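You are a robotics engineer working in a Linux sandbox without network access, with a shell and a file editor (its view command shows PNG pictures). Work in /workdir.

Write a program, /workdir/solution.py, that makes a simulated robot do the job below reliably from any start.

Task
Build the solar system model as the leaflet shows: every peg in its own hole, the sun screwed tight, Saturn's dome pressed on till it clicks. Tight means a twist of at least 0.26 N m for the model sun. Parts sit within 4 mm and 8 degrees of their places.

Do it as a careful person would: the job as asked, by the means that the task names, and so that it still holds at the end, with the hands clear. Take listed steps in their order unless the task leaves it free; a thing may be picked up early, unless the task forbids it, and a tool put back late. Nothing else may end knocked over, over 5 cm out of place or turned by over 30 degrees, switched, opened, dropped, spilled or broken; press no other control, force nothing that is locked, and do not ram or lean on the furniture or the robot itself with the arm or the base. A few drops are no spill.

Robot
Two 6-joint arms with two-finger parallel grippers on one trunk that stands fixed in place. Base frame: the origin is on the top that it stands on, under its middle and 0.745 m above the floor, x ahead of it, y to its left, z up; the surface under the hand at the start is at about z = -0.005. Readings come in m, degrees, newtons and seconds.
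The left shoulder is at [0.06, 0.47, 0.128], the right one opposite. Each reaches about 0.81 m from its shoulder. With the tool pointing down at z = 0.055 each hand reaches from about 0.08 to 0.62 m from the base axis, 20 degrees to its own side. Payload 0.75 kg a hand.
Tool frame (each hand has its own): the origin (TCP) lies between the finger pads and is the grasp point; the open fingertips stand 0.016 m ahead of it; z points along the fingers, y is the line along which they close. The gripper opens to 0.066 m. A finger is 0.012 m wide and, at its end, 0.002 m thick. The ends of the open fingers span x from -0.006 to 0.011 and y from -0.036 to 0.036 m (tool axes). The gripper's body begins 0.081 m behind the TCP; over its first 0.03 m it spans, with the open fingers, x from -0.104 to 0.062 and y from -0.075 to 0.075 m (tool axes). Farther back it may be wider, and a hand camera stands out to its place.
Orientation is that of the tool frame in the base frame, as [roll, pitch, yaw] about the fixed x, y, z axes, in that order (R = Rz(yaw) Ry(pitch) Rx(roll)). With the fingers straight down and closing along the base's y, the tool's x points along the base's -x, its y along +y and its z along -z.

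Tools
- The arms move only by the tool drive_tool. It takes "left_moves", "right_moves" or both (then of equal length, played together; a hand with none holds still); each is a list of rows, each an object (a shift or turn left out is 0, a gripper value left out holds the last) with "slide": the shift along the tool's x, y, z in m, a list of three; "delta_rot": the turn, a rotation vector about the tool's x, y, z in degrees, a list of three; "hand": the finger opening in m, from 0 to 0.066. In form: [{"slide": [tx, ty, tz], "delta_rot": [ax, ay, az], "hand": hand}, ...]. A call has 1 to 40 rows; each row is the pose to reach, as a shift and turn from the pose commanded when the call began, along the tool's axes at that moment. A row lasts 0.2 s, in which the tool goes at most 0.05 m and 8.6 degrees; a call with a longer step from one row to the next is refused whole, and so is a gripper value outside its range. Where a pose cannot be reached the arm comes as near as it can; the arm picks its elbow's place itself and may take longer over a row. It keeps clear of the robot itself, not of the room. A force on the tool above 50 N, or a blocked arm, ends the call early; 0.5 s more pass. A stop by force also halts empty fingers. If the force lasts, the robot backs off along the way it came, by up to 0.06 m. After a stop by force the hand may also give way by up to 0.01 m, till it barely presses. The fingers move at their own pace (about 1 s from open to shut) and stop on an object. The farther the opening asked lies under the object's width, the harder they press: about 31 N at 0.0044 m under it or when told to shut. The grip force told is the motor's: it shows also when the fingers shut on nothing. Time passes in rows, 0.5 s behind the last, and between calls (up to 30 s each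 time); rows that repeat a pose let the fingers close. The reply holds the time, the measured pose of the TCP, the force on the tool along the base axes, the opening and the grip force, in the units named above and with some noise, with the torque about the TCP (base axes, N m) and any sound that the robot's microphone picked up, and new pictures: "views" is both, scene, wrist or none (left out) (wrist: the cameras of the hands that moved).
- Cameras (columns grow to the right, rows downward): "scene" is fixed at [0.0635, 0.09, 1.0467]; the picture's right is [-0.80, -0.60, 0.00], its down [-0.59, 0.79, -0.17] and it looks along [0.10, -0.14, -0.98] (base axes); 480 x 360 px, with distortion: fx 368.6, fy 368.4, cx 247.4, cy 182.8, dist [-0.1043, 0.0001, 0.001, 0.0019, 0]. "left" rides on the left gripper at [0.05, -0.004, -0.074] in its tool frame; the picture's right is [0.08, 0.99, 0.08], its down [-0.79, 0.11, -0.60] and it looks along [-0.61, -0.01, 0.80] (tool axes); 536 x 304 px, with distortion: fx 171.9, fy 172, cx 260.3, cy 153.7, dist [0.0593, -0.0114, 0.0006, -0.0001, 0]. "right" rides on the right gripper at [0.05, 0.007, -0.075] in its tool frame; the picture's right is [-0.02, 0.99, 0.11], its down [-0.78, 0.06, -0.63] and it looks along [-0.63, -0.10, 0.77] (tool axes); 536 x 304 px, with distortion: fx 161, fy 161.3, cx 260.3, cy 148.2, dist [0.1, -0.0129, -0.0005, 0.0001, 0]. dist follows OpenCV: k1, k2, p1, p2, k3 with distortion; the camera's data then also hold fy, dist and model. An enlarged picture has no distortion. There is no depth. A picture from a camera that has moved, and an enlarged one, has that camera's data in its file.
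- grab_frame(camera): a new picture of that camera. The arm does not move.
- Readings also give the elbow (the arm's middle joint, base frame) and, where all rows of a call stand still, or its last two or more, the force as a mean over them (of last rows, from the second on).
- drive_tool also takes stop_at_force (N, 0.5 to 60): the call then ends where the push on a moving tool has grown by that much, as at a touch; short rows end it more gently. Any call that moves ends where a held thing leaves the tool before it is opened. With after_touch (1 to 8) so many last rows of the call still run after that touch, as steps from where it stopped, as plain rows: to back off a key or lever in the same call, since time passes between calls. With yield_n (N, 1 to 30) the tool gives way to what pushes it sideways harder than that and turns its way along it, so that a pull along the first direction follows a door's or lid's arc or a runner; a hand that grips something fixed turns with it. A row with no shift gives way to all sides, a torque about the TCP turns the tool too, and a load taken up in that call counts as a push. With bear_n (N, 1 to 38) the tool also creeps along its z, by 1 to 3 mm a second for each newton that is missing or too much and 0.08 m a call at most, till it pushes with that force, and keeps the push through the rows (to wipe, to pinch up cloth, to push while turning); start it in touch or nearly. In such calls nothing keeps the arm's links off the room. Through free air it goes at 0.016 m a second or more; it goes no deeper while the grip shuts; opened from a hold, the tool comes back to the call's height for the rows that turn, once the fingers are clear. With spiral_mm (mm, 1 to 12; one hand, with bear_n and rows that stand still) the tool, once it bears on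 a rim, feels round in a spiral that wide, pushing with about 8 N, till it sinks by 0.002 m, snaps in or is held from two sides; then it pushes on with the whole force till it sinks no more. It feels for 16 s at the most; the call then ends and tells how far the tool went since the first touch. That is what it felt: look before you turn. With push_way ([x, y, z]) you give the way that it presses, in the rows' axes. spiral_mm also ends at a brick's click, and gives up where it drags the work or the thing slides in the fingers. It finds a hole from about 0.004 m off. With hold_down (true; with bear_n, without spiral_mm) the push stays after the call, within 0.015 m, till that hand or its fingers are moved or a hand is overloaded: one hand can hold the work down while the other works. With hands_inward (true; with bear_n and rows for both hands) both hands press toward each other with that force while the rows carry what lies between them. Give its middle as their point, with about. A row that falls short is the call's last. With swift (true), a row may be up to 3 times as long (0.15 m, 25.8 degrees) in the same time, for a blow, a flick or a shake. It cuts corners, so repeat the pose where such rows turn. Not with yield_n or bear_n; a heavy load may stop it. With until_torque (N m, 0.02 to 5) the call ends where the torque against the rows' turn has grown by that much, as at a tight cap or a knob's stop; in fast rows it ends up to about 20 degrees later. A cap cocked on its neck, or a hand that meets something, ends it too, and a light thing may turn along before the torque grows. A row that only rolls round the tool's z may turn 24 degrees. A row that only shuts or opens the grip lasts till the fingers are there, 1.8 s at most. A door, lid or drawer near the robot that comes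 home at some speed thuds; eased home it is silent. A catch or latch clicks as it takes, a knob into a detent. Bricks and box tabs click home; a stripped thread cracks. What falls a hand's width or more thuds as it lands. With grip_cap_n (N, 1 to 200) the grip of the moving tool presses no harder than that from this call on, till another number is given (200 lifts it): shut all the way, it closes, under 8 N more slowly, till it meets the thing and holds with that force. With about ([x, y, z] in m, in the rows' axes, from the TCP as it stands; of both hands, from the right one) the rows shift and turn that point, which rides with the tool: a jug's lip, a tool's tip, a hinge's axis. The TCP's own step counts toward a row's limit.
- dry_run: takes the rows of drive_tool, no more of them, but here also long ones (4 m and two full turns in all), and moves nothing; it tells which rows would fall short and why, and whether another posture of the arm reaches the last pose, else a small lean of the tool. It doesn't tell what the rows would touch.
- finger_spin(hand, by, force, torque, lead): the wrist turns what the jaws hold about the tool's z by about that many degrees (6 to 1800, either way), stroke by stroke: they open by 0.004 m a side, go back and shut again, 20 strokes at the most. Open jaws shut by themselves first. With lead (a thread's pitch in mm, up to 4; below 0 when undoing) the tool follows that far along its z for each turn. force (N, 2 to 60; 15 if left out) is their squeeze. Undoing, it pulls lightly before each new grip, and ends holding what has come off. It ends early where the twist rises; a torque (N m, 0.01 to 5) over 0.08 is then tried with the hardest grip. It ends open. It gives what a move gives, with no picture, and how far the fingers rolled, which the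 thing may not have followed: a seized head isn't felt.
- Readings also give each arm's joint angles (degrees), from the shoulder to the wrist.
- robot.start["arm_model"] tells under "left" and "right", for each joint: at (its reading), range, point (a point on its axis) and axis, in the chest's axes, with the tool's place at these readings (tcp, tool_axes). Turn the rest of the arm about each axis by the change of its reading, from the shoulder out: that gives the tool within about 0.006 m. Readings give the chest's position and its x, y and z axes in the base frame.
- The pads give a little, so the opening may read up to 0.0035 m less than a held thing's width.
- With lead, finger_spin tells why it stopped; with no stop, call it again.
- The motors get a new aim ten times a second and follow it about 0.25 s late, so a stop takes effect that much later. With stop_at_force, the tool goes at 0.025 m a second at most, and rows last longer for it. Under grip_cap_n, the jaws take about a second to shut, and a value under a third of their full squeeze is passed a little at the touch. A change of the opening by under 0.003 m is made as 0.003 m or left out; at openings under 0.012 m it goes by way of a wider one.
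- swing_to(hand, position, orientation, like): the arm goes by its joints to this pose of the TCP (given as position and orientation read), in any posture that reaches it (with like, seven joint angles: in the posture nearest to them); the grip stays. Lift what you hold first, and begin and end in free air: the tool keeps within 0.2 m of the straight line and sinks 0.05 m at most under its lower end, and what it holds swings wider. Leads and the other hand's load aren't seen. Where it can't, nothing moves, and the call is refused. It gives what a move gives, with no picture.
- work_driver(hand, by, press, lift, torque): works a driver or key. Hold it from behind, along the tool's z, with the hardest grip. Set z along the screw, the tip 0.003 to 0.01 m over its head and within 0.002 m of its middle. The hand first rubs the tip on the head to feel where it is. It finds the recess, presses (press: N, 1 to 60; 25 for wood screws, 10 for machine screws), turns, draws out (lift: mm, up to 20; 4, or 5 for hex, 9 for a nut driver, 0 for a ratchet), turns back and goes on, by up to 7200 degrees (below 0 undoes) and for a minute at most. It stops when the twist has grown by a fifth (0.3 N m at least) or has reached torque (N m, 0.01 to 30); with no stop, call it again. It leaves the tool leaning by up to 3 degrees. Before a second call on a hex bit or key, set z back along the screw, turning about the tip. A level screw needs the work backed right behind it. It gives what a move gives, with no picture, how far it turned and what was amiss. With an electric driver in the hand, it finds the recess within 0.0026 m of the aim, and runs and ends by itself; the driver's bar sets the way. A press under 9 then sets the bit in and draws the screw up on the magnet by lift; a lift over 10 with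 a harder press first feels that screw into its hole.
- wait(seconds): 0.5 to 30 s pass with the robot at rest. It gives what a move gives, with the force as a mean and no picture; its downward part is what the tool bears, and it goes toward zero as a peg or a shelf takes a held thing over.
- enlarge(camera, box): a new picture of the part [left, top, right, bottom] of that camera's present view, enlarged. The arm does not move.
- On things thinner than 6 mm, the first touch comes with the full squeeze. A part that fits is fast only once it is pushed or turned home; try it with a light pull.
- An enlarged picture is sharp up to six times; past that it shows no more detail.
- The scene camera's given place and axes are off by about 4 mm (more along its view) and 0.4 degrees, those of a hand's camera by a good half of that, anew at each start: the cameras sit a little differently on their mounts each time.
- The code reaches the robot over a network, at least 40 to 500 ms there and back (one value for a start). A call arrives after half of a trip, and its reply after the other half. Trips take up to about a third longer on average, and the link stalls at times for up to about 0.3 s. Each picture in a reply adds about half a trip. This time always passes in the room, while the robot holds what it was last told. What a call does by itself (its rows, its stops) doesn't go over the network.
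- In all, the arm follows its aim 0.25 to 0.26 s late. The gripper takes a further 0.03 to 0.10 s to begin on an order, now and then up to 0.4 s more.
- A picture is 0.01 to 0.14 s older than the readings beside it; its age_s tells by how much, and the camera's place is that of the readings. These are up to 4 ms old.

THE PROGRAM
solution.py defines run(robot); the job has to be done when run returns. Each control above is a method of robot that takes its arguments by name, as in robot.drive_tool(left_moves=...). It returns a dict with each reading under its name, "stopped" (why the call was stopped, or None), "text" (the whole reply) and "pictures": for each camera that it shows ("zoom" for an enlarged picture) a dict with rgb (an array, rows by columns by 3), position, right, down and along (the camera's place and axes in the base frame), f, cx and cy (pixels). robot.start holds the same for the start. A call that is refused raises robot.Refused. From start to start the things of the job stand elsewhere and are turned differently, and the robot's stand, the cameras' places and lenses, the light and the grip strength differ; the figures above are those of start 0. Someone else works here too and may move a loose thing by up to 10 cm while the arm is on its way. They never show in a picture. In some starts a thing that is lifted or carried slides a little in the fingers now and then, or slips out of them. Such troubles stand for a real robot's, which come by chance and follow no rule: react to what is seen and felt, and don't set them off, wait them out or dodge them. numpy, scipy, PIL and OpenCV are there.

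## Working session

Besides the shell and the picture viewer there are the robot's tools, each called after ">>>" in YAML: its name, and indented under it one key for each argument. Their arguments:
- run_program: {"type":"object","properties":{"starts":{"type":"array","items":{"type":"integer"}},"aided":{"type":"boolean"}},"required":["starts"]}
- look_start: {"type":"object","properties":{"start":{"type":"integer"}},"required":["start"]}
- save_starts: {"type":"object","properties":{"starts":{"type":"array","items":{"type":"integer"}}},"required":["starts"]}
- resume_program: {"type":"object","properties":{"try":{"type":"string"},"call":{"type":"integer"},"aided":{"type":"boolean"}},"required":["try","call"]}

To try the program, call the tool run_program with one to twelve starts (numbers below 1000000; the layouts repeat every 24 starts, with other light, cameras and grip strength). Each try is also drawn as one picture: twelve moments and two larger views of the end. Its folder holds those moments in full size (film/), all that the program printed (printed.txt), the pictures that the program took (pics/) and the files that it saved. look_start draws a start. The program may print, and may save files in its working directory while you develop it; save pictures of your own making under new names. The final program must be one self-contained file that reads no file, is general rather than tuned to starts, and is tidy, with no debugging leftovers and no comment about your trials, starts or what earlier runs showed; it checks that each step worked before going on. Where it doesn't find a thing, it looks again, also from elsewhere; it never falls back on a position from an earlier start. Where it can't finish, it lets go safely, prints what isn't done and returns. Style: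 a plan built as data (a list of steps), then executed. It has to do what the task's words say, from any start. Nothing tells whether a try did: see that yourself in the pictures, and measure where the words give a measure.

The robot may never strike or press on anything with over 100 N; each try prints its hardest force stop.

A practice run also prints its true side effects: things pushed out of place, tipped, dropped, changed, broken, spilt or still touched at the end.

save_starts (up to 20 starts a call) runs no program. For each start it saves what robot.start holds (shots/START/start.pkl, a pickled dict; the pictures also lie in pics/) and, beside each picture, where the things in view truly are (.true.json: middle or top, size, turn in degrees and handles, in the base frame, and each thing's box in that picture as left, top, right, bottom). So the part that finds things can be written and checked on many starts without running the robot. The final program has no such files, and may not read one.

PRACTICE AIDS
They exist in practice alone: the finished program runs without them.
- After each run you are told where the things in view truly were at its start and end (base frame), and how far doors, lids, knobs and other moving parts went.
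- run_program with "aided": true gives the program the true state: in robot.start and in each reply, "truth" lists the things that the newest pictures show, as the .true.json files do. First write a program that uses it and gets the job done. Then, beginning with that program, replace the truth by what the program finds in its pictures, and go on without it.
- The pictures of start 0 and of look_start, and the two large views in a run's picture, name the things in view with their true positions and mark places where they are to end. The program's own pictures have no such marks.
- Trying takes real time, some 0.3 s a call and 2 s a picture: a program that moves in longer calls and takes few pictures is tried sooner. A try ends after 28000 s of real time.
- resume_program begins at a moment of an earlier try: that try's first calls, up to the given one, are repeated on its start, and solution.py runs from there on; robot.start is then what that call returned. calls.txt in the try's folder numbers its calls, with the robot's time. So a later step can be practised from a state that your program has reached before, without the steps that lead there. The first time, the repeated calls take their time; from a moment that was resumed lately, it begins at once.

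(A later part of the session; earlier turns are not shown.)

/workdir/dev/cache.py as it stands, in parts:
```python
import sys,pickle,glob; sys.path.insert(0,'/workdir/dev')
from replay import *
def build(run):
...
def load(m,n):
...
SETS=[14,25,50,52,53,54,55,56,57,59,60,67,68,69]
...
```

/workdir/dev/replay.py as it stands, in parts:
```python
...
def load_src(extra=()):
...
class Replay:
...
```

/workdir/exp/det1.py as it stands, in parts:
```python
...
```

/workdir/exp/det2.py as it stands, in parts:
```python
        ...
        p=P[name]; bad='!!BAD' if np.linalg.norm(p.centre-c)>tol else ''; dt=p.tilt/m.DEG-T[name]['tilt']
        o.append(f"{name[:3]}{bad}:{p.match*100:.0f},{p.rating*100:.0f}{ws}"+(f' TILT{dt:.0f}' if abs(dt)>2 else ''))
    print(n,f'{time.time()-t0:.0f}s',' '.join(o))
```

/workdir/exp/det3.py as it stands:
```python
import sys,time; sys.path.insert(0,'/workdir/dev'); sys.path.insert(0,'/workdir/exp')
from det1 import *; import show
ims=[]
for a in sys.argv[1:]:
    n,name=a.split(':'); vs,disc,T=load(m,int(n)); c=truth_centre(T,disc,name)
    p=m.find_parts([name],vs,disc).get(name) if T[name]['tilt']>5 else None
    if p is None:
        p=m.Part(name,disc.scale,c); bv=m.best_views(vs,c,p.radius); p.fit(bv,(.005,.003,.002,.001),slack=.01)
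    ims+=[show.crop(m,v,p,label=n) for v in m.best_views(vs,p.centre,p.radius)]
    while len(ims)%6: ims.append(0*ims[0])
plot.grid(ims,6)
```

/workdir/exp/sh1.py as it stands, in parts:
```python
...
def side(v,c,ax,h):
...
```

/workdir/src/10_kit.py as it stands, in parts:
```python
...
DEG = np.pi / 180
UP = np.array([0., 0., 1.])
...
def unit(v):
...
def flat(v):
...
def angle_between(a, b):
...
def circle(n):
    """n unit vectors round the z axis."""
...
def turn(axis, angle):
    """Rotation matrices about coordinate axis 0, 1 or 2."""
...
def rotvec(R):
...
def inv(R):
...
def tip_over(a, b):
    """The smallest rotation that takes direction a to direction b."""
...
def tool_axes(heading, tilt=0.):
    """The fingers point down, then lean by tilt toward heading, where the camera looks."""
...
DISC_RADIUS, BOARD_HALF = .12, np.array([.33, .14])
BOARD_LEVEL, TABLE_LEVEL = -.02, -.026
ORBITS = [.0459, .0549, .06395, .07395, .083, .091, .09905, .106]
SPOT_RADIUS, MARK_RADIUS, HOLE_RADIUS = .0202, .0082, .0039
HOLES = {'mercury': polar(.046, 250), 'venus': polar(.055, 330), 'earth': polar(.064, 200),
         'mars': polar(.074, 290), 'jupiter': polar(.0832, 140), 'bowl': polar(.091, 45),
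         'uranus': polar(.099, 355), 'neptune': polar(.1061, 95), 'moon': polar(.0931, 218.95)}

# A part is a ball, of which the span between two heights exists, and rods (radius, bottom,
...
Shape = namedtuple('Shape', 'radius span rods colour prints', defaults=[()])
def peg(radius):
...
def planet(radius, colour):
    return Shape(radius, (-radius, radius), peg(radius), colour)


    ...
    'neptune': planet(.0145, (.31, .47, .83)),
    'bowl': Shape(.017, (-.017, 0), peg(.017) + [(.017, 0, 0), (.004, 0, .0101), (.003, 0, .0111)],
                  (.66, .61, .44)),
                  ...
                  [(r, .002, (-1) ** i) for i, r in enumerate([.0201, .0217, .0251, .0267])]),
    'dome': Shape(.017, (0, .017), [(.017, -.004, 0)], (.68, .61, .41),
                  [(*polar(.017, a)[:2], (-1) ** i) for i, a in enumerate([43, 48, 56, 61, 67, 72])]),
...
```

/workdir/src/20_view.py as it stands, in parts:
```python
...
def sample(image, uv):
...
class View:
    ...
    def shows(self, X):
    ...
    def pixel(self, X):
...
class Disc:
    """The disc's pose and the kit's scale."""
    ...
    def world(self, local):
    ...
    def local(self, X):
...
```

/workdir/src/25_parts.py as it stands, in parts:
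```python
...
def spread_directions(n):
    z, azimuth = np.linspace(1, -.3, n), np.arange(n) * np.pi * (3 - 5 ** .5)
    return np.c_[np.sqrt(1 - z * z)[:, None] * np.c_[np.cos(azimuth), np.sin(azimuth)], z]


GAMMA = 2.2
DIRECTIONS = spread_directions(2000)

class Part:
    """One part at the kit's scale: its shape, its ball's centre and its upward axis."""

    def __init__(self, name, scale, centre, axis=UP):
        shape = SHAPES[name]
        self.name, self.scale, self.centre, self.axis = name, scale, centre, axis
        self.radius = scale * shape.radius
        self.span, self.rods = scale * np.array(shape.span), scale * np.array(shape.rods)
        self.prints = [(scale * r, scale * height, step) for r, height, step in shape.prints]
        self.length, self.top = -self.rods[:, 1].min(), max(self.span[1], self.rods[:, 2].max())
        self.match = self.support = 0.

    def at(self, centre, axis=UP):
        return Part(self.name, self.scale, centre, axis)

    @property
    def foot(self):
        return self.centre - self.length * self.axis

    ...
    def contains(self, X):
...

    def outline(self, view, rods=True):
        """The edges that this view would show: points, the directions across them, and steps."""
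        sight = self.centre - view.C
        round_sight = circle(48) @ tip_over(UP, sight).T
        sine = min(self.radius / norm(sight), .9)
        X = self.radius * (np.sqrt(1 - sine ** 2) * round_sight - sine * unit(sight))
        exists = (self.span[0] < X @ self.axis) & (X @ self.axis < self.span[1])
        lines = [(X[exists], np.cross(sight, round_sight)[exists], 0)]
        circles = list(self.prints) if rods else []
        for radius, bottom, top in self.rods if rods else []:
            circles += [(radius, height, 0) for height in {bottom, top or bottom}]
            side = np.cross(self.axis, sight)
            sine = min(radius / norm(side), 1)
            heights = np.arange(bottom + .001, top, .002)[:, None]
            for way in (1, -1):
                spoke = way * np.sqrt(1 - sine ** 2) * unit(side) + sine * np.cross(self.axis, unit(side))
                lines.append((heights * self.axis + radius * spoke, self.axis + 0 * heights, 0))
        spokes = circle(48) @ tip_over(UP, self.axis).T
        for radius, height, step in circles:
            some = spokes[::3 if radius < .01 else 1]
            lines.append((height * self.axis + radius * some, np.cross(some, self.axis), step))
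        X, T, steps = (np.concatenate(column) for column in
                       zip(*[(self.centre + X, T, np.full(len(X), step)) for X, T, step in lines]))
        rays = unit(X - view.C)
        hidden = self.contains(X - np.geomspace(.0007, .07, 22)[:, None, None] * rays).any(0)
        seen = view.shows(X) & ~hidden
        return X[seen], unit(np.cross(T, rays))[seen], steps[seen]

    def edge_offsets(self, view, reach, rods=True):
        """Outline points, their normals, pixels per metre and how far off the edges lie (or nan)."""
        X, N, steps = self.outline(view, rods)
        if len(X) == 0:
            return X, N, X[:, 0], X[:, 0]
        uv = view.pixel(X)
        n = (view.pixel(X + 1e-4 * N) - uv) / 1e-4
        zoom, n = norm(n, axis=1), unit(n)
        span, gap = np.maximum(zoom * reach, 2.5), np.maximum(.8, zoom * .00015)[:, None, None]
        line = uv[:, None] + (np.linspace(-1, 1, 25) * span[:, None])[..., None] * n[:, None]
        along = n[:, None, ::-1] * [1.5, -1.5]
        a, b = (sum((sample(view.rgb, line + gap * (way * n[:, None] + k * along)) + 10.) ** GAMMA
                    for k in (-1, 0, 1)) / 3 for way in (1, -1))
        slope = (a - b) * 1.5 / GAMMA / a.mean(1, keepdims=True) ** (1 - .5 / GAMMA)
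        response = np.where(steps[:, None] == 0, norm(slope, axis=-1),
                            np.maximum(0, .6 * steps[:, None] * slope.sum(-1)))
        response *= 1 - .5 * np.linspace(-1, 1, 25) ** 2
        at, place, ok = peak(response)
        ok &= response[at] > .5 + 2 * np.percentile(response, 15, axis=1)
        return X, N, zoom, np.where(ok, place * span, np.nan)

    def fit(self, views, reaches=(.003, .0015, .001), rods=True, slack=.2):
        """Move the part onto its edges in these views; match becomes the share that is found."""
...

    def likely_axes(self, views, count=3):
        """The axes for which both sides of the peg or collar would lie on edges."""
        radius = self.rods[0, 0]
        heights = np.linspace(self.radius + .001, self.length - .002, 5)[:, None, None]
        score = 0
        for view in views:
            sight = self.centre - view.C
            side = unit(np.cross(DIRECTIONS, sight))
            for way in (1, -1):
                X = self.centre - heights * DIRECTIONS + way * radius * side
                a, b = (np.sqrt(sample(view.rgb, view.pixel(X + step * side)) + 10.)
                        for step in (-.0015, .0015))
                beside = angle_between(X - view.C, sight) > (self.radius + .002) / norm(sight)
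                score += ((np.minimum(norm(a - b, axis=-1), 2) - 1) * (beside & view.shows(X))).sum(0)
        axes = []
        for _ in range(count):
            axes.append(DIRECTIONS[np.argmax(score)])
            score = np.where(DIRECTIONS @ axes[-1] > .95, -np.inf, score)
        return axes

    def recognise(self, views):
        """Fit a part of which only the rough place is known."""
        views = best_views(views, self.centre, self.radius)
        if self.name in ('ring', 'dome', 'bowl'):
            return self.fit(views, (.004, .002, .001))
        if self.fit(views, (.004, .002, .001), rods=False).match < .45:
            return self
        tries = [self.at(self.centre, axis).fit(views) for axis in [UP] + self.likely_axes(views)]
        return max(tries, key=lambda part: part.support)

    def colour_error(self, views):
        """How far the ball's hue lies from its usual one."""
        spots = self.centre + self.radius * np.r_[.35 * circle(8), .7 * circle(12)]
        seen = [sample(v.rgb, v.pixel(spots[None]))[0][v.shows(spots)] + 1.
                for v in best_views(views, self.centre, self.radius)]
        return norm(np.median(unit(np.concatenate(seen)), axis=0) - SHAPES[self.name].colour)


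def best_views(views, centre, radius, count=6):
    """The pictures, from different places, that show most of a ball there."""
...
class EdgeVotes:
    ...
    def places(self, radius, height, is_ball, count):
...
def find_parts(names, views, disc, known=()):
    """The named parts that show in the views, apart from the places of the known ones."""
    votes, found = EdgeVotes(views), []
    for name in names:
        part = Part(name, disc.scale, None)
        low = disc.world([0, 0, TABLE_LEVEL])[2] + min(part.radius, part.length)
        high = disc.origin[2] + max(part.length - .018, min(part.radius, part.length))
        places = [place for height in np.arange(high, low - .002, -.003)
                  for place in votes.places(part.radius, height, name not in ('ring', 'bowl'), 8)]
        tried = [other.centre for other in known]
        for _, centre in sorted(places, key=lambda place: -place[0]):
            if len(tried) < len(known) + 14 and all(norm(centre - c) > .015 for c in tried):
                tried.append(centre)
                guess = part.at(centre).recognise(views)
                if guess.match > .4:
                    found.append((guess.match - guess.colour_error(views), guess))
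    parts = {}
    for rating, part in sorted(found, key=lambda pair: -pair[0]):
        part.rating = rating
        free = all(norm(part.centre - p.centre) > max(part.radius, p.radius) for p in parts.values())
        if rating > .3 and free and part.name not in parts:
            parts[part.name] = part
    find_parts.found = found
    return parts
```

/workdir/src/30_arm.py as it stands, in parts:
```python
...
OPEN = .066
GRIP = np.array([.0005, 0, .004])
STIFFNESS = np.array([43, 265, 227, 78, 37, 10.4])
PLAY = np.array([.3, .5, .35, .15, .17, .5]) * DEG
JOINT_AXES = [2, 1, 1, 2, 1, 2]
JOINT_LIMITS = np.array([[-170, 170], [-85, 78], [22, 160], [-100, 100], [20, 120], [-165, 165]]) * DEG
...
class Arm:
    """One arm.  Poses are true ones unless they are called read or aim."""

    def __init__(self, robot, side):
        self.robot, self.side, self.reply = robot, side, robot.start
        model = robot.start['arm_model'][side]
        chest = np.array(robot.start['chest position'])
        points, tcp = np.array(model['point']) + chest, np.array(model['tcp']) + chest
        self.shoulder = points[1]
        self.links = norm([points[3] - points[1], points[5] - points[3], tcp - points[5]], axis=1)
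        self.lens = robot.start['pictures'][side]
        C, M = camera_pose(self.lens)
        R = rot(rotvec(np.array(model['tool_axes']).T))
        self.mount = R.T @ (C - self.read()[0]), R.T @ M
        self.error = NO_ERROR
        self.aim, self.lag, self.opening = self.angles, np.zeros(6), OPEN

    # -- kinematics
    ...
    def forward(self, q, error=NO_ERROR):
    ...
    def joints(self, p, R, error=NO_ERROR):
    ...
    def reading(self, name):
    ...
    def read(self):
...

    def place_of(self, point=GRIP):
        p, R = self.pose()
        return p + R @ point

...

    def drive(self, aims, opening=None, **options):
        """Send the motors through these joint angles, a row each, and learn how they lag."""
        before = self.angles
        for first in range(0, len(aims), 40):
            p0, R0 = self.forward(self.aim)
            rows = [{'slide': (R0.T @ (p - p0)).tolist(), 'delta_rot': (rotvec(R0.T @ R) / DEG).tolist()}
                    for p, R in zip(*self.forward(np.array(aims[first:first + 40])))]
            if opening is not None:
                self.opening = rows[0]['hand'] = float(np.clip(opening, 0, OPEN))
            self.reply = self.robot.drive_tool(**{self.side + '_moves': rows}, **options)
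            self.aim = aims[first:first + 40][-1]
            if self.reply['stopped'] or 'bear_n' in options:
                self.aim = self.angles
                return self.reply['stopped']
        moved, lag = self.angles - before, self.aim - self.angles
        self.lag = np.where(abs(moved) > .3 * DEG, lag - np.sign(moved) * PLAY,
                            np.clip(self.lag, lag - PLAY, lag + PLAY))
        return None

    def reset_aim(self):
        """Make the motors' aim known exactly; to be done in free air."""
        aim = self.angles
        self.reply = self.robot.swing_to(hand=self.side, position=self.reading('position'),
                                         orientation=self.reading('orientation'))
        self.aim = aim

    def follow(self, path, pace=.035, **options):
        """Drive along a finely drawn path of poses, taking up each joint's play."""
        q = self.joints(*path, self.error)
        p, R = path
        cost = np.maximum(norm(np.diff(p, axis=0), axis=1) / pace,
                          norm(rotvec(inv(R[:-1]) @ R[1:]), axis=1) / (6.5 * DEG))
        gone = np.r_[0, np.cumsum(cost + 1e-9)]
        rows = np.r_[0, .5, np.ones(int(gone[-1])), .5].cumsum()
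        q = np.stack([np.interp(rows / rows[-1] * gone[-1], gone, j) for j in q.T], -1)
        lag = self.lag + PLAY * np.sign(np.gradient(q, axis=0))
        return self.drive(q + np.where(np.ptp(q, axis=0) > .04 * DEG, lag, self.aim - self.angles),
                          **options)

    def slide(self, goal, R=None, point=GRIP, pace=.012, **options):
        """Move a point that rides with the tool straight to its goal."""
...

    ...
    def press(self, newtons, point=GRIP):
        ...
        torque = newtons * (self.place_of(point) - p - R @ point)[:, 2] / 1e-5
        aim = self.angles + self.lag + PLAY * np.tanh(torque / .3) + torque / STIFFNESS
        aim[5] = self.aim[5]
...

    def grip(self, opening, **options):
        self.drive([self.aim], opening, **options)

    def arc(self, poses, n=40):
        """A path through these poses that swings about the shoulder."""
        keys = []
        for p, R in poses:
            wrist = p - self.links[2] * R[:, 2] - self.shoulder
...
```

```bash
cd /workdir && python3 - <<'E'
p='src/25_parts.py'; s=open(p).read()
s=s.replace("GAMMA = 2.2\n","").replace("** GAMMA","** 2").replace("(a - b) * 1.5 / GAMMA / a.mean(1, keepdims=True) ** (1 - .5 / GAMMA)","(a - b) / a.mean(1, keepdims=True) ** .75").replace("(-1, 0, 1)) / 3 for","(-1, 0, 1)) for")
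a=s.index("    def recognise("); b=s.index("    def colour_error(")
s=s[:a]+'''    def recognise(self, views):
        """Fit a part of which only the rough place is known."""
        views = best_views(views, self.centre, self.radius)
        if self.name in ('ring', 'bowl'):
            return self.fit(views, (.004, .002, .001))
        if self.fit(views, (.004, .002, .001), rods=False).match < .42:
            return self.at(self.centre)
        tries = [self.at(self.centre, axis).fit(views) for axis in [UP] + self.likely_axes(views)]
        return max(tries, key=lambda part: part.support)

'''+s[b:]
s=s.replace("X, N, steps = self.outline(view, rods)","X, N, steps = self.outline(view, rods, prints=rods and reach < self.radius / 12)")
s=s.replace("def outline(self, view, rods=True):","def outline(self, view, rods, prints):").replace("list(self.prints) if rods else []","list(self.prints) if prints else []")
a=s.index("        places = [place for height"); b=s.index("    parts = {}")
s=s[:a]+'''        places = [place for height in np.arange(high, low - .002, -.003)
                  for place in votes.places(part.radius, height, name not in ('ring', 'bowl'), 30)]
        tried = []
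        for _, centre in sorted(places, key=lambda place: -place[0]):
            if all(norm(centre - c) > .008 for c in tried + [other.centre for other in known]):
                tried.append(centre)
                if part.at(centre).colour_error(views) > .2:
                    continue
                guess = part.at(centre).recognise(views)
                guess.rank = len(tried)
                if guess.match > .4:
                    found.append((guess.match - guess.colour_error(views), guess))
                if guess.match > .7 and found[-1][0] > .6 and len(tried) > 5 or len(tried) > 100:
                    break
'''+s[b:]
open(p,'w').write(s)
p='src/10_kit.py'; s=open(p).read()
s=s.replace("return Shape(radius, (-radius","return Shape(.99 * radius, (-radius")
s=s.replace("'bowl': Shape(.017, (-.017, 0), peg(.017) + [(.017, 0, 0)","'bowl': Shape(.0168, (-.017, 0), peg(.017) + [(.0168, 0, 0)").replace("Shape(.017, (0, .017), [(.017, -.004, 0)]","Shape(.0169, (0, .017), [(.0169, -.004, 0)]")
open(p,'w').write(s)
p='exp/det2.py'; s=open(p).read()
s=s.replace("{p.rating*100:.0f}{ws}","{p.rating*100:.0f}#{p.rank}{ws}")
open(p,'w').write(s)
E
cat > dev/det.sh <<'E'
cd /workdir; (python3 exp/det2.py 14 25 50 52 53 54 55 > /tmp/a.txt 2>&1 & python3 exp/det2.py 56 57 59 60 67 68 69 > /tmp/b.txt 2>&1; wait; cat /tmp/a.txt /tmp/b.txt | tail -30)
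E
export OMP_NUM_THREADS=1; sh dev/det.sh
```

```text
14 23s sun:88,83#1 mer:84,80#1/43,31 ven:74,70#2 ear:83,78#1 moo:89,87#8/40,13 mar:73,61#3 jup:70,65#5 ura:82,77#1 nep:82,78#2 bow:80,78#1 ring:MISSING dom:77,75#1
25 21s sun:68,59#2 mer:85,78#18/48,41 ven:67,59#2/42,26 ear:89,80#1/60,50 moo:77,72#1 mar:82,67#1 jup:69,60#3/44,29 ura:93,92#29 nep:81,79#1 bow:77,71#1 ring:MISSING dom:78,72#2
50 19s sun:88,75#1 mer:88,76#64/41,23 ven:83,72#3/41,23 ear:86,77#1 moo:87,80#1 mar:69,54#1 jup:64,53#4 ura:89,88#1 nep:90,85#2 bow:70,61#1 ring:MISSING dom:75,65#1
52 23s sun:89,83#5 mer:86,82#15/40,36 ven:78,74#2/41,23 ear:84,76#1/49,41 moo:86,83#3 mar:81,75#1 jup:67,63#4 ura:89,87#1 nep:90,88#2 bow:79,76#1 ring:MISSING dom:72,67#1
53 20s sun:83,71#6 mer:86,79#1/42,26 ven:85,80#2 ear:82,79#1 moo:81,79#36/46,44 mar:75,63#63 jup:60,53#5 ura:86,83#1 nep:89,85#2 bow:83,79#1 ring:MISSING dom:75,71#1
54 19s sun:86,81#5 mer:87,83#1/46,38 ven:80,75#2 ear:89,78#1 moo:88,84#6 mar:87,81#1 jup:69,65#1 ura:87,81#1 nep:92,89#15 bow:77,73#1 ring:MISSING dom:80,77#1
55 22s sun:71,68#5 TILT7 mer:83,81#13/42,32 ven:82,78#3/42,27 ear:86,84#1 moo:82,80#4 mar:84,77#76 jup:70,67#3 ura:82,80#1 nep:84,80#2/42,34 bow:74,73#1 rin:65,61#2 dom:81,80#1
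56 23s sun:90,78#1 mer:89,82#2/53,43 ven:84,79#2 ear:91,85#1 moo:85,82#5 mar:88,78#31/43,32 jup:78,72#4 ura:87,82#1 nep:91,87#4 bow:81,76#1 rin:91,86#1 dom:77,72#3
57 22s sun:80,71#1 mer:90,85#8/45,38 ven:72,68#2 ear:84,77#1 moo:54,49#36/44,39 TILT-19 mar:84,76#1 jup:75,68#1 ura:88,81#1 nep:77,72#2 bow:75,70#1 rin:70,65#1 dom:82,77#2
59 22s sun:86,82#4 mer:87,83#4/41,35 ven:78,73#1 ear:89,87#1 moo:87,83#4/47,29 mar:80,72#20 jup:74,69#3 ura:84,82#13 nep:88,83#2 bow:81,77#1 ring:MISSING dome:MISSING
60 22s sun:86,75#4 mer:90,83#1/45,37 ven:54,47#9/44,29 TILT4 ear:83,75#1 moo:86,81#9 mar:90,80#1 jup:68,63#7 ura:89,85#1 nep:90,85#2 bow:81,73#1/40,28 ring:MISSING dom:77,70#1
67 20s sun:68,65#4 TILT16 mer:81,77#3/58,38 ven:85,83#1 ear:84,76#1 moo:82,80#7 mar:73,72#1/41,27 jup:70,65#2 ura:90,87#1 nep:90,85#2 bow:80,74#1 rin:57,55#1 dom:78,74#1
68 21s sun:73,70#1 mer:84,83#1/46,45 ven:80,79#1/42,24 ear:89,77#1 moo:85,85#3 mar:84,80#1 jup:76,74#1 ura:88,86#1 nep:85,83#3 bow:78,78#1 ring:MISSING dom:78,77#1
69 19s sun:83,75#1 mer:75,73#1/46,39 ven:65,64#3 ear:77,72#1 moo:76,74#12/51,32 mar:74,69#2 jup:69,65#4 ura:90,84#1 nep:78,70#3 bow:71,71#1 ring:MISSING dom:80,79#1
```

```bash
cd /workdir && python3 - <<'E'
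p='src/25_parts.py'; s=open(p).read()
s=s.replace("prints=rods and reach < self.radius / 12","prints=rods and reach <= .001 or self.name == 'ring'")
s=s.replace('''        if self.name in ('ring', 'bowl'):
            return self.fit(views, (.004, .002, .001))''','''        if self.name in ('ring', 'bowl', 'dome'):
            return self.fit(views, (.004, .0025, .0015), slack=.001).fit(views, (.001, .001))''')
open(p,'w').write(s)
E
export OMP_NUM_THREADS=1; python3 exp/det3.py 55:sun 67:sun 25:sun 57:moon 60:venus
```

```text
(no output)
```

View /tmp/m.png

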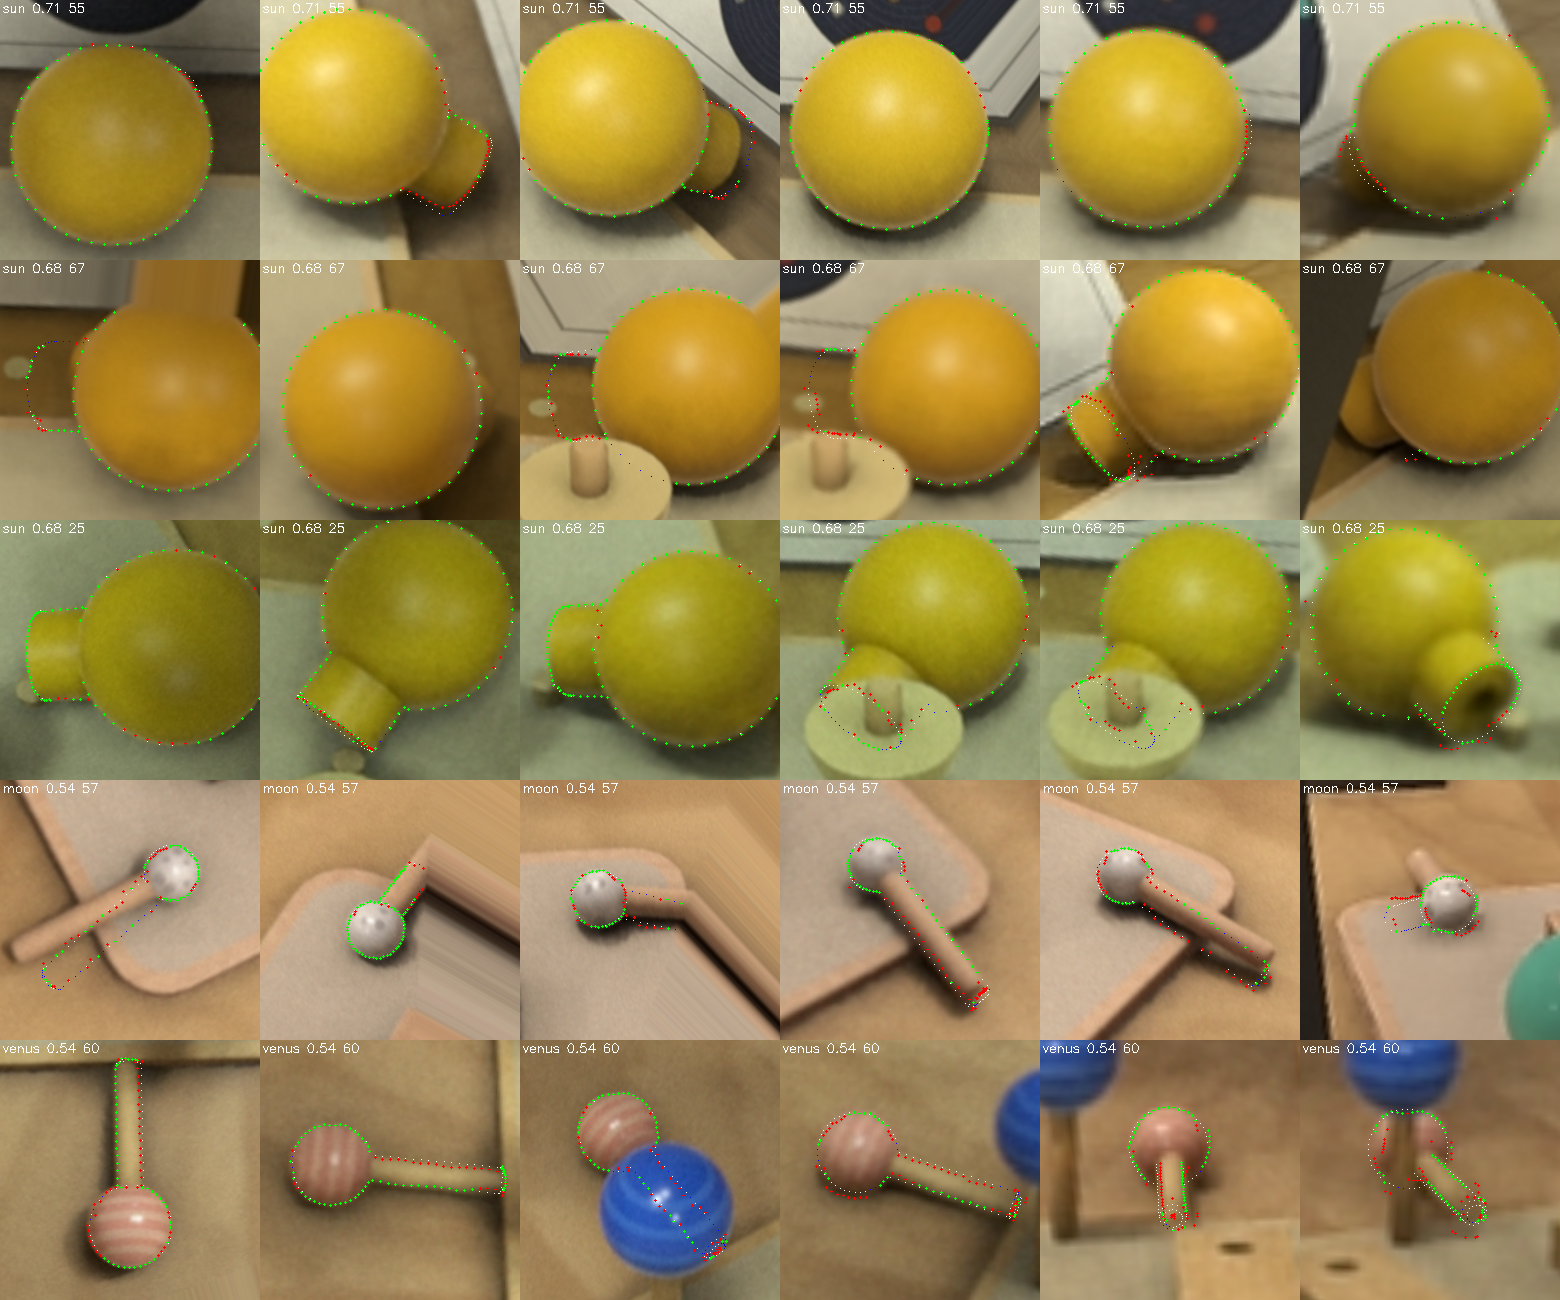

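```bash
cd /workdir && cat > exp/map2.py <<'E'
import sys; sys.path.insert(0,'/workdir/dev')
from cache import *; import plot
m=load_src(); ims=[]; masts=[]
xs=np.arange(-.36,.36,.0005); ys=np.arange(.16,-.16,-.0005)
for n in SETS:
    vs,disc,T=load(m,n)
    X=disc.world(np.stack(np.broadcast_arrays(xs[None,:],ys[:,None],-.007),-1))
    im=np.zeros(X.shape,'u1'); best=np.zeros(X.shape[:2])
    for v in vs:
        if v.shows(X[::40,::40]).sum()<3 or v.C[2]<.1: continue
        w=-m.unit(X-v.C)[...,2]*v.shows(X); ok=w>best; best[ok]=w[ok]; im[ok]=m.sample(v.rgb,v.pixel(X))[ok]
    ims.append(im[:,:,::-1])
    if n==50:
        for v in sorted(vs,key=lambda v:-v.shows(np.linspace(0,.3,20)[:,None]*m.UP).sum())[:4]:
            ex=m.unit(np.cross(-v.C,m.UP)); g=np.arange(-.18,.18,.001)[None,:,None]*ex+np.arange(.34,-.02,-.001)[:,None,None]*m.UP
            i=m.sample(v.rgb,v.pixel(g))[:,:,::-1].copy(); i[:,30::50]=(0,255,0); i[40::50]=(0,255,0); cv2.putText(i,str(v.C.round(2)),(3,14),0,.5,(255,255,255)); masts.append(i)
    if len(ims)==8: break
im=np.mean(ims,0).astype('u1')
for x in range(-350,351,50): cv2.line(im,((x+360)*2,0),((x+360)*2,640),(0,255,0)); cv2.putText(im,str(x),((x+360)*2+2,12),0,.4,(255,255,255))
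for y in range(-150,151,50): cv2.line(im,(0,(160-y)*2),(1440,(160-y)*2),(0,255,0)); cv2.putText(im,str(y),(2,(160-y)*2+12),0,.4,(255,255,255))
cv2.imwrite('/tmp/m.png',np.vstack([im,np.hstack(masts)[:,:im.shape[1]]]))
E
python3 exp/map2.py
```

```text
(no output)
```

View /tmp/m.png

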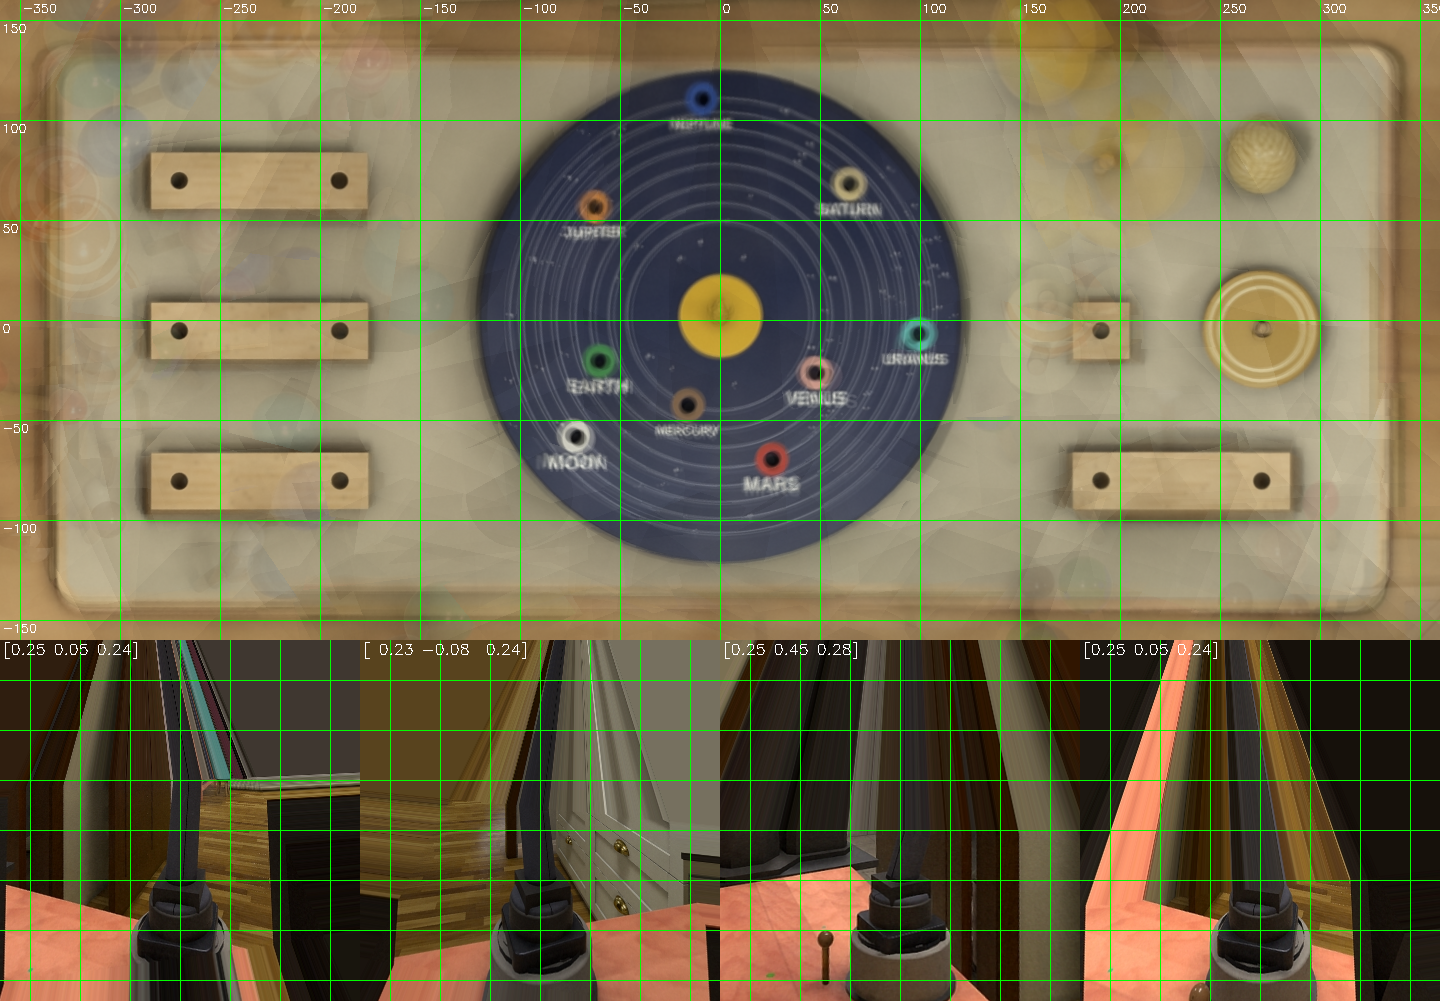

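```bash
cd /workdir && python3 - <<'E'
p='src/10_kit.py'; s=open(p).read()
s=s.replace('''BOARD_LEVEL, TABLE_LEVEL = -.02, -.026
''','''BOARD_LEVEL, TABLE_LEVEL = -.02, -.026
# The board's racks and stands: middle, half sizes and top.
FIXTURES = [(-.23, y, .054, .014, -.006) for y in (.07, -.005, -.08)] + [
    (.23, -.08, .054, .014, -.006), (.19, -.005, .014, .014, -.006), (.19, .08, .004, .004, -.008),
    (.27, .08, .009, .009, 0), (.27, -.004, .012, .012, 0)]
HOLE_DEPTH, STUD_HEIGHT, THREAD_START, THREAD_PITCH, PIN_HEIGHT = .014, .012, .0073, .0025, .0111
''').replace("(.003, 0, .0111)","(.003, 0, PIN_HEIGHT)")
open(p,'w').write(s)

p='src/25_parts.py'; s=open(p).read()
s=s.replace('''        self.match = self.support = 0.

    def at(self, centre, axis=UP):
        return Part(self.name, self.scale, centre, axis)
''','''        self.match = self.support = 0.

    def at(self, centre, axis=UP, floor=-np.inf):
        return Part(self.name, self.scale, centre, axis, floor)

    def moved(self, shift, R=np.eye(3)):
        return self.at(shift + R @ self.centre, R @ self.axis)
''').replace("def __init__(self, name, scale, centre, axis=UP):","def __init__(self, name, scale, centre, axis=UP, floor=-np.inf):")
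s=s.replace("        self.radius = scale * shape.radius\n","        self.radius, self.floor = scale * shape.radius, floor\n")
s=s.replace('''"""One part at the kit's scale: its shape, its ball's centre and its upward axis."""''','''"""One part: its ball's centre and its upward axis.  What lies under floor is hidden."""''')
s=s.replace("seen = view.shows(X) & ~hidden","seen = view.shows(X) & ~hidden & (X[:, 2] > self.floor)")
s=s.replace("def likely_axes(self, views, count=3):","def likely_axes(self, views, count=6):").replace("DIRECTIONS @ axes[-1] > .95","DIRECTIONS @ axes[-1] > .98")
s=s.replace("np.linspace(1, -.3, n)","np.linspace(1, -.4, n)").replace("spread_directions(2000)","spread_directions(4000)")
open(p,'w').write(s)

p='src/30_arm.py'; s=open(p).read()
s=s.replace('''GRIP = np.array([.0005, 0, .004])
''','''TCP = np.zeros(3)
''').replace("point=GRIP","point=TCP")
s=s.replace('''PLAY = np.array([.3, .5, .35, .15, .17, .5]) * DEG
''','''# How far the joints come to rest behind their aims when they turn down and when they turn up.
LAG = np.array([[-.25, -1.7, -1., 0, 0, -.4], [.35, -.35, -.1, 0, 0, .4]]) * DEG
''')
s=s.replace('''        self.aim, self.lag, self.opening = self.angles, np.zeros(6), OPEN
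''','''        self.aim, self.aim_known, self.lag = self.angles, False, LAG
        self.opening, self.load, self.heard = OPEN, None, ''
''')
s=s.replace('''    """One arm.  Poses are true ones unless they are called read or aim."""''','''    """One arm.  Poses are true ones unless called read or aim; the load is in tool axes."""''')
a=s.index("    def drive("); b=s.index("    def slide(")
s=s[:a]+'''    def drive(self, aims, opening=None, **options):
        """Send the motors through these joint angles, a row each.  Tells why they stopped early."""
        for first in range(0, len(aims), 40):
            p0, R0 = self.forward(self.aim)
            rows = [{'slide': (R0.T @ (p - p0)).tolist(), 'delta_rot': (rotvec(R0.T @ R) / DEG).tolist()}
                    for p, R in zip(*self.forward(np.array(aims[first:first + 40])))]
            if opening is not None:
                self.opening = rows[0]['hand'] = float(np.clip(opening, 0, OPEN))
            self.reply = self.robot.drive_tool(**{self.side + '_moves': rows}, **options)
            self.heard += str(self.reply.get('heard') or '')
            self.aim = aims[first:first + 40][-1]
            if self.reply['stopped'] or 'bear_n' in options:
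                self.aim, self.aim_known = self.angles + self.lag.mean(0), False
                return self.reply['stopped']
        return None

    def reset_aim(self):
        """Make the motors' aim known exactly; to be done in free air."""
        if not self.aim_known:
            aim = self.angles
            self.reply = self.robot.swing_to(hand=self.side, position=self.reading('position'),
                                             orientation=self.reading('orientation'))
            self.aim, self.aim_known = aim, True

    def follow(self, path, pace=.035, touch=False, **options):
        """Drive along a finely drawn path of poses; in free air, learn how the joints lag."""
        q = self.joints(*path, self.error)
        p, R = path
        cost = np.maximum(norm(np.diff(p, axis=0), axis=1) / pace,
                          norm(rotvec(inv(R[:-1]) @ R[1:]), axis=1) / (6 * DEG))
        gone = np.r_[0, np.cumsum(cost + 1e-9)]
        rows = np.r_[0, .5, np.ones(int(gone[-1])), .5].cumsum()
        q = np.stack([np.interp(rows / rows[-1] * gone[-1], gone, j) for j in q.T], -1)
        rising, moving = np.gradient(q, axis=0) > 0, np.ptp(q, axis=0) > .04 * DEG
        lag = np.where(rising, self.lag[1], self.lag[0])
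        stopped = self.drive(q + np.where(moving, lag, self.aim - self.angles), **options)
        if self.aim_known and not touch:
            learn = moving & (np.array([~rising[-1], rising[-1]]) | (LAG[0] == LAG[1]))
            self.lag = LAG + np.clip(self.lag - LAG + .7 * learn * (q[-1] - self.angles), -DEG, DEG)
        return stopped

'''+s[b:]
s=s.replace("aim = self.angles + self.lag + PLAY * np.tanh(torque / .3) + torque / STIFFNESS","play = (self.lag[1] - self.lag[0]) / 2 * np.tanh(torque / .3)\n        aim = self.angles + self.lag.mean(0) + play + torque / STIFFNESS")
s=s.replace('''        self.drive([self.aim], opening, **options)
''','''        self.drive([self.aim], opening, **options)
        self.opening = max(self.opening, self.reading('grip_width'))

    def holds(self, part):
        return -.0065 < self.reading('grip_width') - 2 * part.radius < .002
''')
open(p,'w').write(s)
E
cat > src/40_plan.py <<'E'


# ------------------------------------------------------------------ choosing poses

def block(xs, ys, zs):
    return np.stack(np.meshgrid(xs, ys, zs), -1).reshape(-1, 3)


def hand_points(opening):
    """Points on the fingers, their rail, the cameras and the wrist, in tool axes."""
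    points = [block([-.022, 0, .022], np.linspace(-.077, .077, 13), [-.07, -.098]),
              block([.042, .054, .066], [-.014, 0, .014], [-.067, -.095]),
              block(np.linspace(-.12, -.06, 5), [-.026, 0, .026], [-.092, -.14])]
    points += [.048 * circle(10) + z * UP for z in (-.135, -.17, -.205, -.24)]
    for z in (.016, .01, .004, -.004, -.014, -.025, -.036, -.047, -.06):
        low, high, thick = (np.interp(z, [-.047, .016], ends)
                            for ends in ([-.03, -.005], [.032, .011], [.027, .003]))
        ys = np.outer([1, -1], [opening / 2, opening / 2 + thick]).ravel()
        points.append(block(np.linspace(low, high, 3), ys, [z]))
    return np.concatenate(points)


def opening_for(part):
    return min(OPEN, 2 * part.radius + .016)


class Terrain:
    """The heights of all that the hands keep clear of, widened by several margins."""
    CELL, CORNER, SHAPE = .002, np.array([-.2, -.8]), (550, 800)

    def __init__(self, board, disc, parts):
        xy = self.CORNER + self.CELL * (np.moveaxis(np.indices(self.SHAPE), 0, -1) + .5)
        X = np.dstack([xy, np.zeros(self.SHAPE)])
        x, y, _ = np.moveaxis(board.local(X), -1, 0)
        level = np.full(self.SHAPE, TABLE_LEVEL)
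        for mx, my, half_x, half_y, top in [(0, 0, *BOARD_HALF, BOARD_LEVEL)] + FIXTURES:
            level[(abs(x - mx) < half_x) & (abs(y - my) < half_y)] = top
        level[norm(disc.local(X)[..., :2], axis=-1) < DISC_RADIUS] = 0
        leaflet = np.minimum(2 * (y - .165), 4 * (.34 - abs(x + .02)))
        laundry = np.minimum(x - .39, .11)
        level = np.maximum(level, TABLE_LEVEL + np.maximum(np.minimum(leaflet, .28), laundry))
        height = board.origin[2] + board.scale * level
        for radius, top in ((.055, .055), (.035, .105), (.024, 1.)):
            height[norm(xy, axis=-1) < radius] = top
        height[(abs(xy[..., 0]) < .11) & (abs(abs(xy[..., 1]) - .47) < .11)] = .03
        for part in parts:
            bounds = part.bounds()
            X = block(*(np.arange(a, b, .0015) for a, b in zip(bounds.min(0), bounds.max(0))))
            X = X[part.contains(X)]
            np.maximum.at(height, self.cells(X), X[:, 2])
        self.maps = [cv2.dilate(height, cv2.getStructuringElement(cv2.MORPH_ELLIPSE, (n, n)))
                     for n in (3, 7, 13, 25)]
        self.maps[-1] = np.maximum(self.maps[0], np.minimum(self.maps[-1], board.origin[2] + .07))

    def cells(self, X):
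        index = np.clip((X[..., :2] - self.CORNER) / self.CELL, 0, np.subtract(self.SHAPE, 1))
        return tuple(np.moveaxis(index.astype(int), -1, 0))

    def depths(self, p, R, points):
        """For each margin, how deep these tool points would lie in the terrain."""
        X = p[:, None] + points @ inv(R)
        cells = self.cells(X)
        return np.array([(heights[cells] - X[..., 2]).max(1) for heights in self.maps])

    def rate(self, arm, goal, R, point, opening, back):
        """The cost of bringing a tool point to the goal with these axes, from so far back."""
        p = goal - np.einsum('...ij,...j', R, point)
        R = np.broadcast_to(R, p.shape + (3,))
        before = p - back * R[..., 2]
        above = flat(before) + UP * np.maximum(before[..., 2:], p[..., 2:] + .095)
        leeway = np.min([arm.leeway(place, R) for place in (p, before, above)], axis=0)
        ok, cost = leeway > 3 * DEG, np.full(leeway.shape, np.inf)
        depths = np.maximum(*(self.depths(place[ok], R[ok], hand_points(opening)) for place in (p, before)))
        tilt = angle_between(R[ok][..., 2], -UP)
        elbow = arm.joints(p[ok], R[ok], arm.error)[:, 2]
        cost[ok] = (np.clip(depths[:3].T / .003, 0, [5, 1, 1]) @ [20, 4, 1] + (tilt / (30 * DEG)) ** 2
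                    + np.exp(1 - leeway[ok] / (6 * DEG)) + np.exp((50 * DEG - elbow) / (15 * DEG)))
        return cost


# Ways to take a part by its ball: the place between the pads with its cost, and the tool's
# tilt about the closing line and lean across it, both against the part's axis.
GRIP_POINTS = [(.002, .004, 0), (.002, .008, .5), (.002, .012, 1.5), (.005, .012, 2), (-.001, .012, 2)]
SPINS = turn(2, np.arange(24) * 15 * DEG)
Grasp = namedtuple('Grasp', 'cost arm axes point')


def grasp_table(part):
    leans = [0] if part.name in ('bowl', 'ring', 'dome') else [0, 12, -12] + [24, -24] * int(part.radius > .01)
    rows = [(turn(0, lean * DEG) @ tool_axes(0., tilt * DEG), [x, 0, z],
             cost + (lean / 15) ** 2 + (min(tilt - 16, 0) / 20) ** 2)
            for x, z, cost in GRIP_POINTS for lean in leans for tilt in range(-72, 73, 8)]
    return [np.array(column) for column in zip(*rows)]


def rate_grasps(terrain, arm, part):
    """For each way to hold the part as it lies: the least cost and the tool's axes for that."""
    axes, points, costs = grasp_table(part)
    lying = tip_over(UP, part.axis) @ turn(2, np.arctan2(part.axis[1], part.axis[0]))
    R = lying @ SPINS @ axes[:, None]
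    cost = terrain.rate(arm, part.centre, R, points[:, None], opening_for(part), part.radius + .02)
    return cost.min(1) + costs / 2, R[np.arange(len(R)), cost.argmin(1)], points


def best_grasp(terrain, arms, part, goal):
    """The best way to take the part so that it can be put down as the goal."""
    grasps = []
    for arm in arms:
        cost, axes, points = rate_grasps(terrain, arm, part)
        cost = cost + rate_grasps(terrain, arm, goal.moved(.003 * UP))[0]
        grasps.append(Grasp(cost.min(), arm, axes[cost.argmin()], points[cost.argmin()]))
    return min(grasps, key=lambda grasp: grasp.cost)
E
cat > exp/pl1.py <<'E'
import sys,time; sys.path.insert(0,'/workdir/dev')
from cache import *
m=load_src(); r=Replay('/workdir/runs/009_start52'); arms=[m.Arm(r,'left'),m.Arm(r,'right')]
TT=pickle.load(open('/workdir/dev/truths.pkl','rb')); rng=np.random.default_rng(0)
ORDER='sun venus mercury mars moon earth neptune uranus jupiter bowl ring dome'.split()
def setup(T):
    d=T['disc']; s=T['board']['size'][0]/.66; disc=m.Disc(np.array([*d['centre'][:2],d['foot_top_z'][0]+.02*s]),d['yaw']*m.DEG,s); parts={}
    for n in ORDER:
        if n not in T: continue
        t=T[n]; P=m.Part(n,s,None); c=np.array(t['centre']); a=m.UP
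        if t['tilt']<5: c[2]=t['foot_top_z'][0]+P.length
        else: c[2]=t['foot_top_z'][1]-P.radius; c[2]=disc.world([0,0,-.02])[2]+P.radius; a=m.turn(2,rng.uniform(0,6.28))@m.turn(1,t['tilt']*m.DEG)@m.UP
        parts[n]=P.at(c,a)
    return disc,parts
def goal(disc,p):
    f={'sun':[0,0,.0073],'ring':m.HOLES['bowl']+[0,0,.0362],'dome':m.HOLES['bowl']+[0,0,.0402]}.get(p.name)
    return p.at(disc.world(m.HOLES[p.name]-.014*m.UP if f is None else f)+p.length*m.UP)
if __name__=='__main__':
  for k in map(int,sys.argv[1:]):
    disc,parts=setup(TT[1000+k]); o=[]; t0=time.time()
    for n in list(parts):
        p=parts.pop(n); ter=m.Terrain(disc,disc,parts.values()); g=goal(disc,p); G=m.best_grasp(ter,arms,p,g); parts[n]=g
        o.append(f"{n[:3]}{'*' if p.tilt>.1 else ''}:{G.arm.side[0]}{G.cost:.0f}"+(f"({m.angle_between(G.axes[:,2],-m.UP)/m.DEG:.0f},{m.angle_between(G.axes[:,2],-p.axis)/m.DEG:.0f},{G.point[2]*1000:.0f})" if G.cost>3 else ''))
    print(k,f'{time.time()-t0:.0f}s',*o)
E
export OMP_NUM_THREADS=1; (python3 exp/pl1.py $(seq 0 11) > /tmp/a.txt 2>&1 & python3 exp/pl1.py $(seq 12 23) > /tmp/b.txt 2>&1; wait; cat /tmp/a.txt /tmp/b.txt | tail -30)
```

```text
0 6s sun:r1 ven:l5(20,20,8) mer:r2 mar:l2 moo:l1 ear:r1 nep:l3(24,24,4) ura:r3(32,32,4) jup:l1 bow:r0 rin:r1 dom:r2
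1 6s sun*:r4(28,48,4) ven*:l87(54,29,12) mer:r2 mar:l1 moo:l0 ear:l1 nep:l1 ura:r1 jup:l1 bow:r1 rin:r1 dom:r2
2 6s sun:r2 ven:l2 mer:r6(20,20,12) mar*:l6(14,64,8) moo:l0 ear:l1 nep:l2 ura:l2 jup:l1 bow:r1 rin:r1 dom:r3
3 6s sun:r0 ven:l7(29,29,8) mer:r1 mar:l3 moo:l1 ear:r1 nep:l5(40,40,4) ura:r2 jup:l2 bow:r0 rin:r0 dom:r2
4 6s sun:r1 ven:l4(20,20,8) mer:r2 mar:l1 moo:l1 ear:r2 nep:l3 ura:r1 jup:r1 bow:l4(32,32,4) rin:r1 dom:r2
5 5s sun*:r11(22,74,8) ven:r4(27,27,4) mer:l2 mar:l4(24,24,8) moo:r1 ear:r1 nep:l2 ura:l4(32,32,4) jup:r1 bow:l4(32,32,4) rin:r1 dom:r1
6 5s sun*:r5(24,48,12) ven:l1 mer:l1 mar:r1 moo:l0 ear:l2 nep:l1 ura:l2 jup:l1 bow:r1 rin:r1 dom:r2
7 5s sun*:r5(17,64,4) ven:l6(29,29,8) mer:r2 mar:l2 moo:l1 ear:r1 nep:l3(32,32,4) ura:r3(32,32,4) jup:l1 bow:r0 rin:r0 dom:r2
8 5s sun:r1 ven:l4(20,20,4) mer:r1 mar:l1 moo:l0 ear:r2 nep:l2 ura:r1 jup:r2 bow:l4(32,32,4) rin:r1 dom:r2
9 5s sun*:r4(25,34,4) ven:l2 mer:r1 mar:l1 moo*:l6(39,41,12) ear:r2 nep:l1 ura:r2 jup:l1 bow:r1 rin:r1 dom:r2
10 5s sun*:r4(28,48,4) ven:l5(27,27,8) mer:l3 mar:r0 moo:l1 ear:r1 nep:l3(32,32,4) ura:r1 jup:l1 bow:r0 rin:r1 dom:r1
11 5s sun:r1 ven:l2 mer:r3 mar:l1 ear:l1 nep:l2 ura:l2 jup:l1 bow:r1 rin:r1 dom:r2
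12 5s sun*:r5(39,41,4) ven*:l5(40,40,8) mer:l2 mar:l1 moo:l0 ear:l0 nep:l1 ura:l1 jup:l0 bow:r2 rin:r2 dom:r3(16,16,12)
13 5s sun*:r6(17,64,8) ven:l5(20,20,4) mer:r2 mar:l1 moo:l1 ear:r1 nep:l3(32,32,4) ura:r2 jup:l1 bow:r0 rin:r1 dom:r2
14 5s sun*:r28(10,65,12) ven:r1 mer:l2 mar:l1 moo:l0 ear:l0 nep:l1 ura:l2 jup:l1 bow:r1 rin:r2 dom:r3
15 6s sun*:r3(33,40,4) ven:l2 mer:r2 mar:l1 moo:l0 ear:r2 nep:l1 ura:r1 jup:l1 bow:r1 rin:r1 dom:r2
16 6s sun*:r10(14,59,12) ven:l5(27,27,4) mer:r1 mar:l2 moo:l1 ear:l1 nep:l3(32,32,4) ura:r2 jup:l1 bow:r1 rin:r0 dom:r2
17 5s sun:r2 ven:l1 mer:l1 mar:l0 moo:l2 ear:l2 nep:l1 ura:l1 jup:l0 bow:r2 rin:r2 dom:r3(24,24,12)
18 5s sun*:r5(24,49,8) ven:l1 mer:r3(20,20,8) mar:l1 moo:l0 ear:l4(32,32,4) nep:l1 ura:l1 jup:l1 bow:r1 rin:r2 dom:r3
19 6s sun*:r4(22,34,8) ven:l4(20,20,8) mer:r2 mar:l1 moo:l1 ear:r1 nep:l4(24,24,4) ura:r3 jup:l1 bow:r0 rin:r1 dom:r2
20 5s sun:r2 ven:l1 mer:l3 mar:l1 moo:l0 ear:r6(27,27,4) nep:l1 ura:l1 jup:l3(32,32,4) bow:l2 rin:r2 dom:r3(16,16,12)
21 5s sun*:r4(35,40,4) ven*:l7(16,64,8) mer:r3 mar:l1 moo:l0 ear:r4(27,27,4) nep:l1 ura:r1 jup:l1 bow:r1 rin:r1 dom:r3
22 5s sun:r1 ven:l3(14,14,4) mer:l2 mar:r0 moo:l0 ear:l1 nep:l2 ura:r1 jup:l1 bow:r1 rin:r1 dom:r2
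23 5s sun*:r4(25,48,4) ven:l3 mer:r1 mar:l1 moo:l0 ear:r2 nep:l2 ura:l3(32,32,4) jup:l1 bow:r1 rin:r1 dom:r2
```

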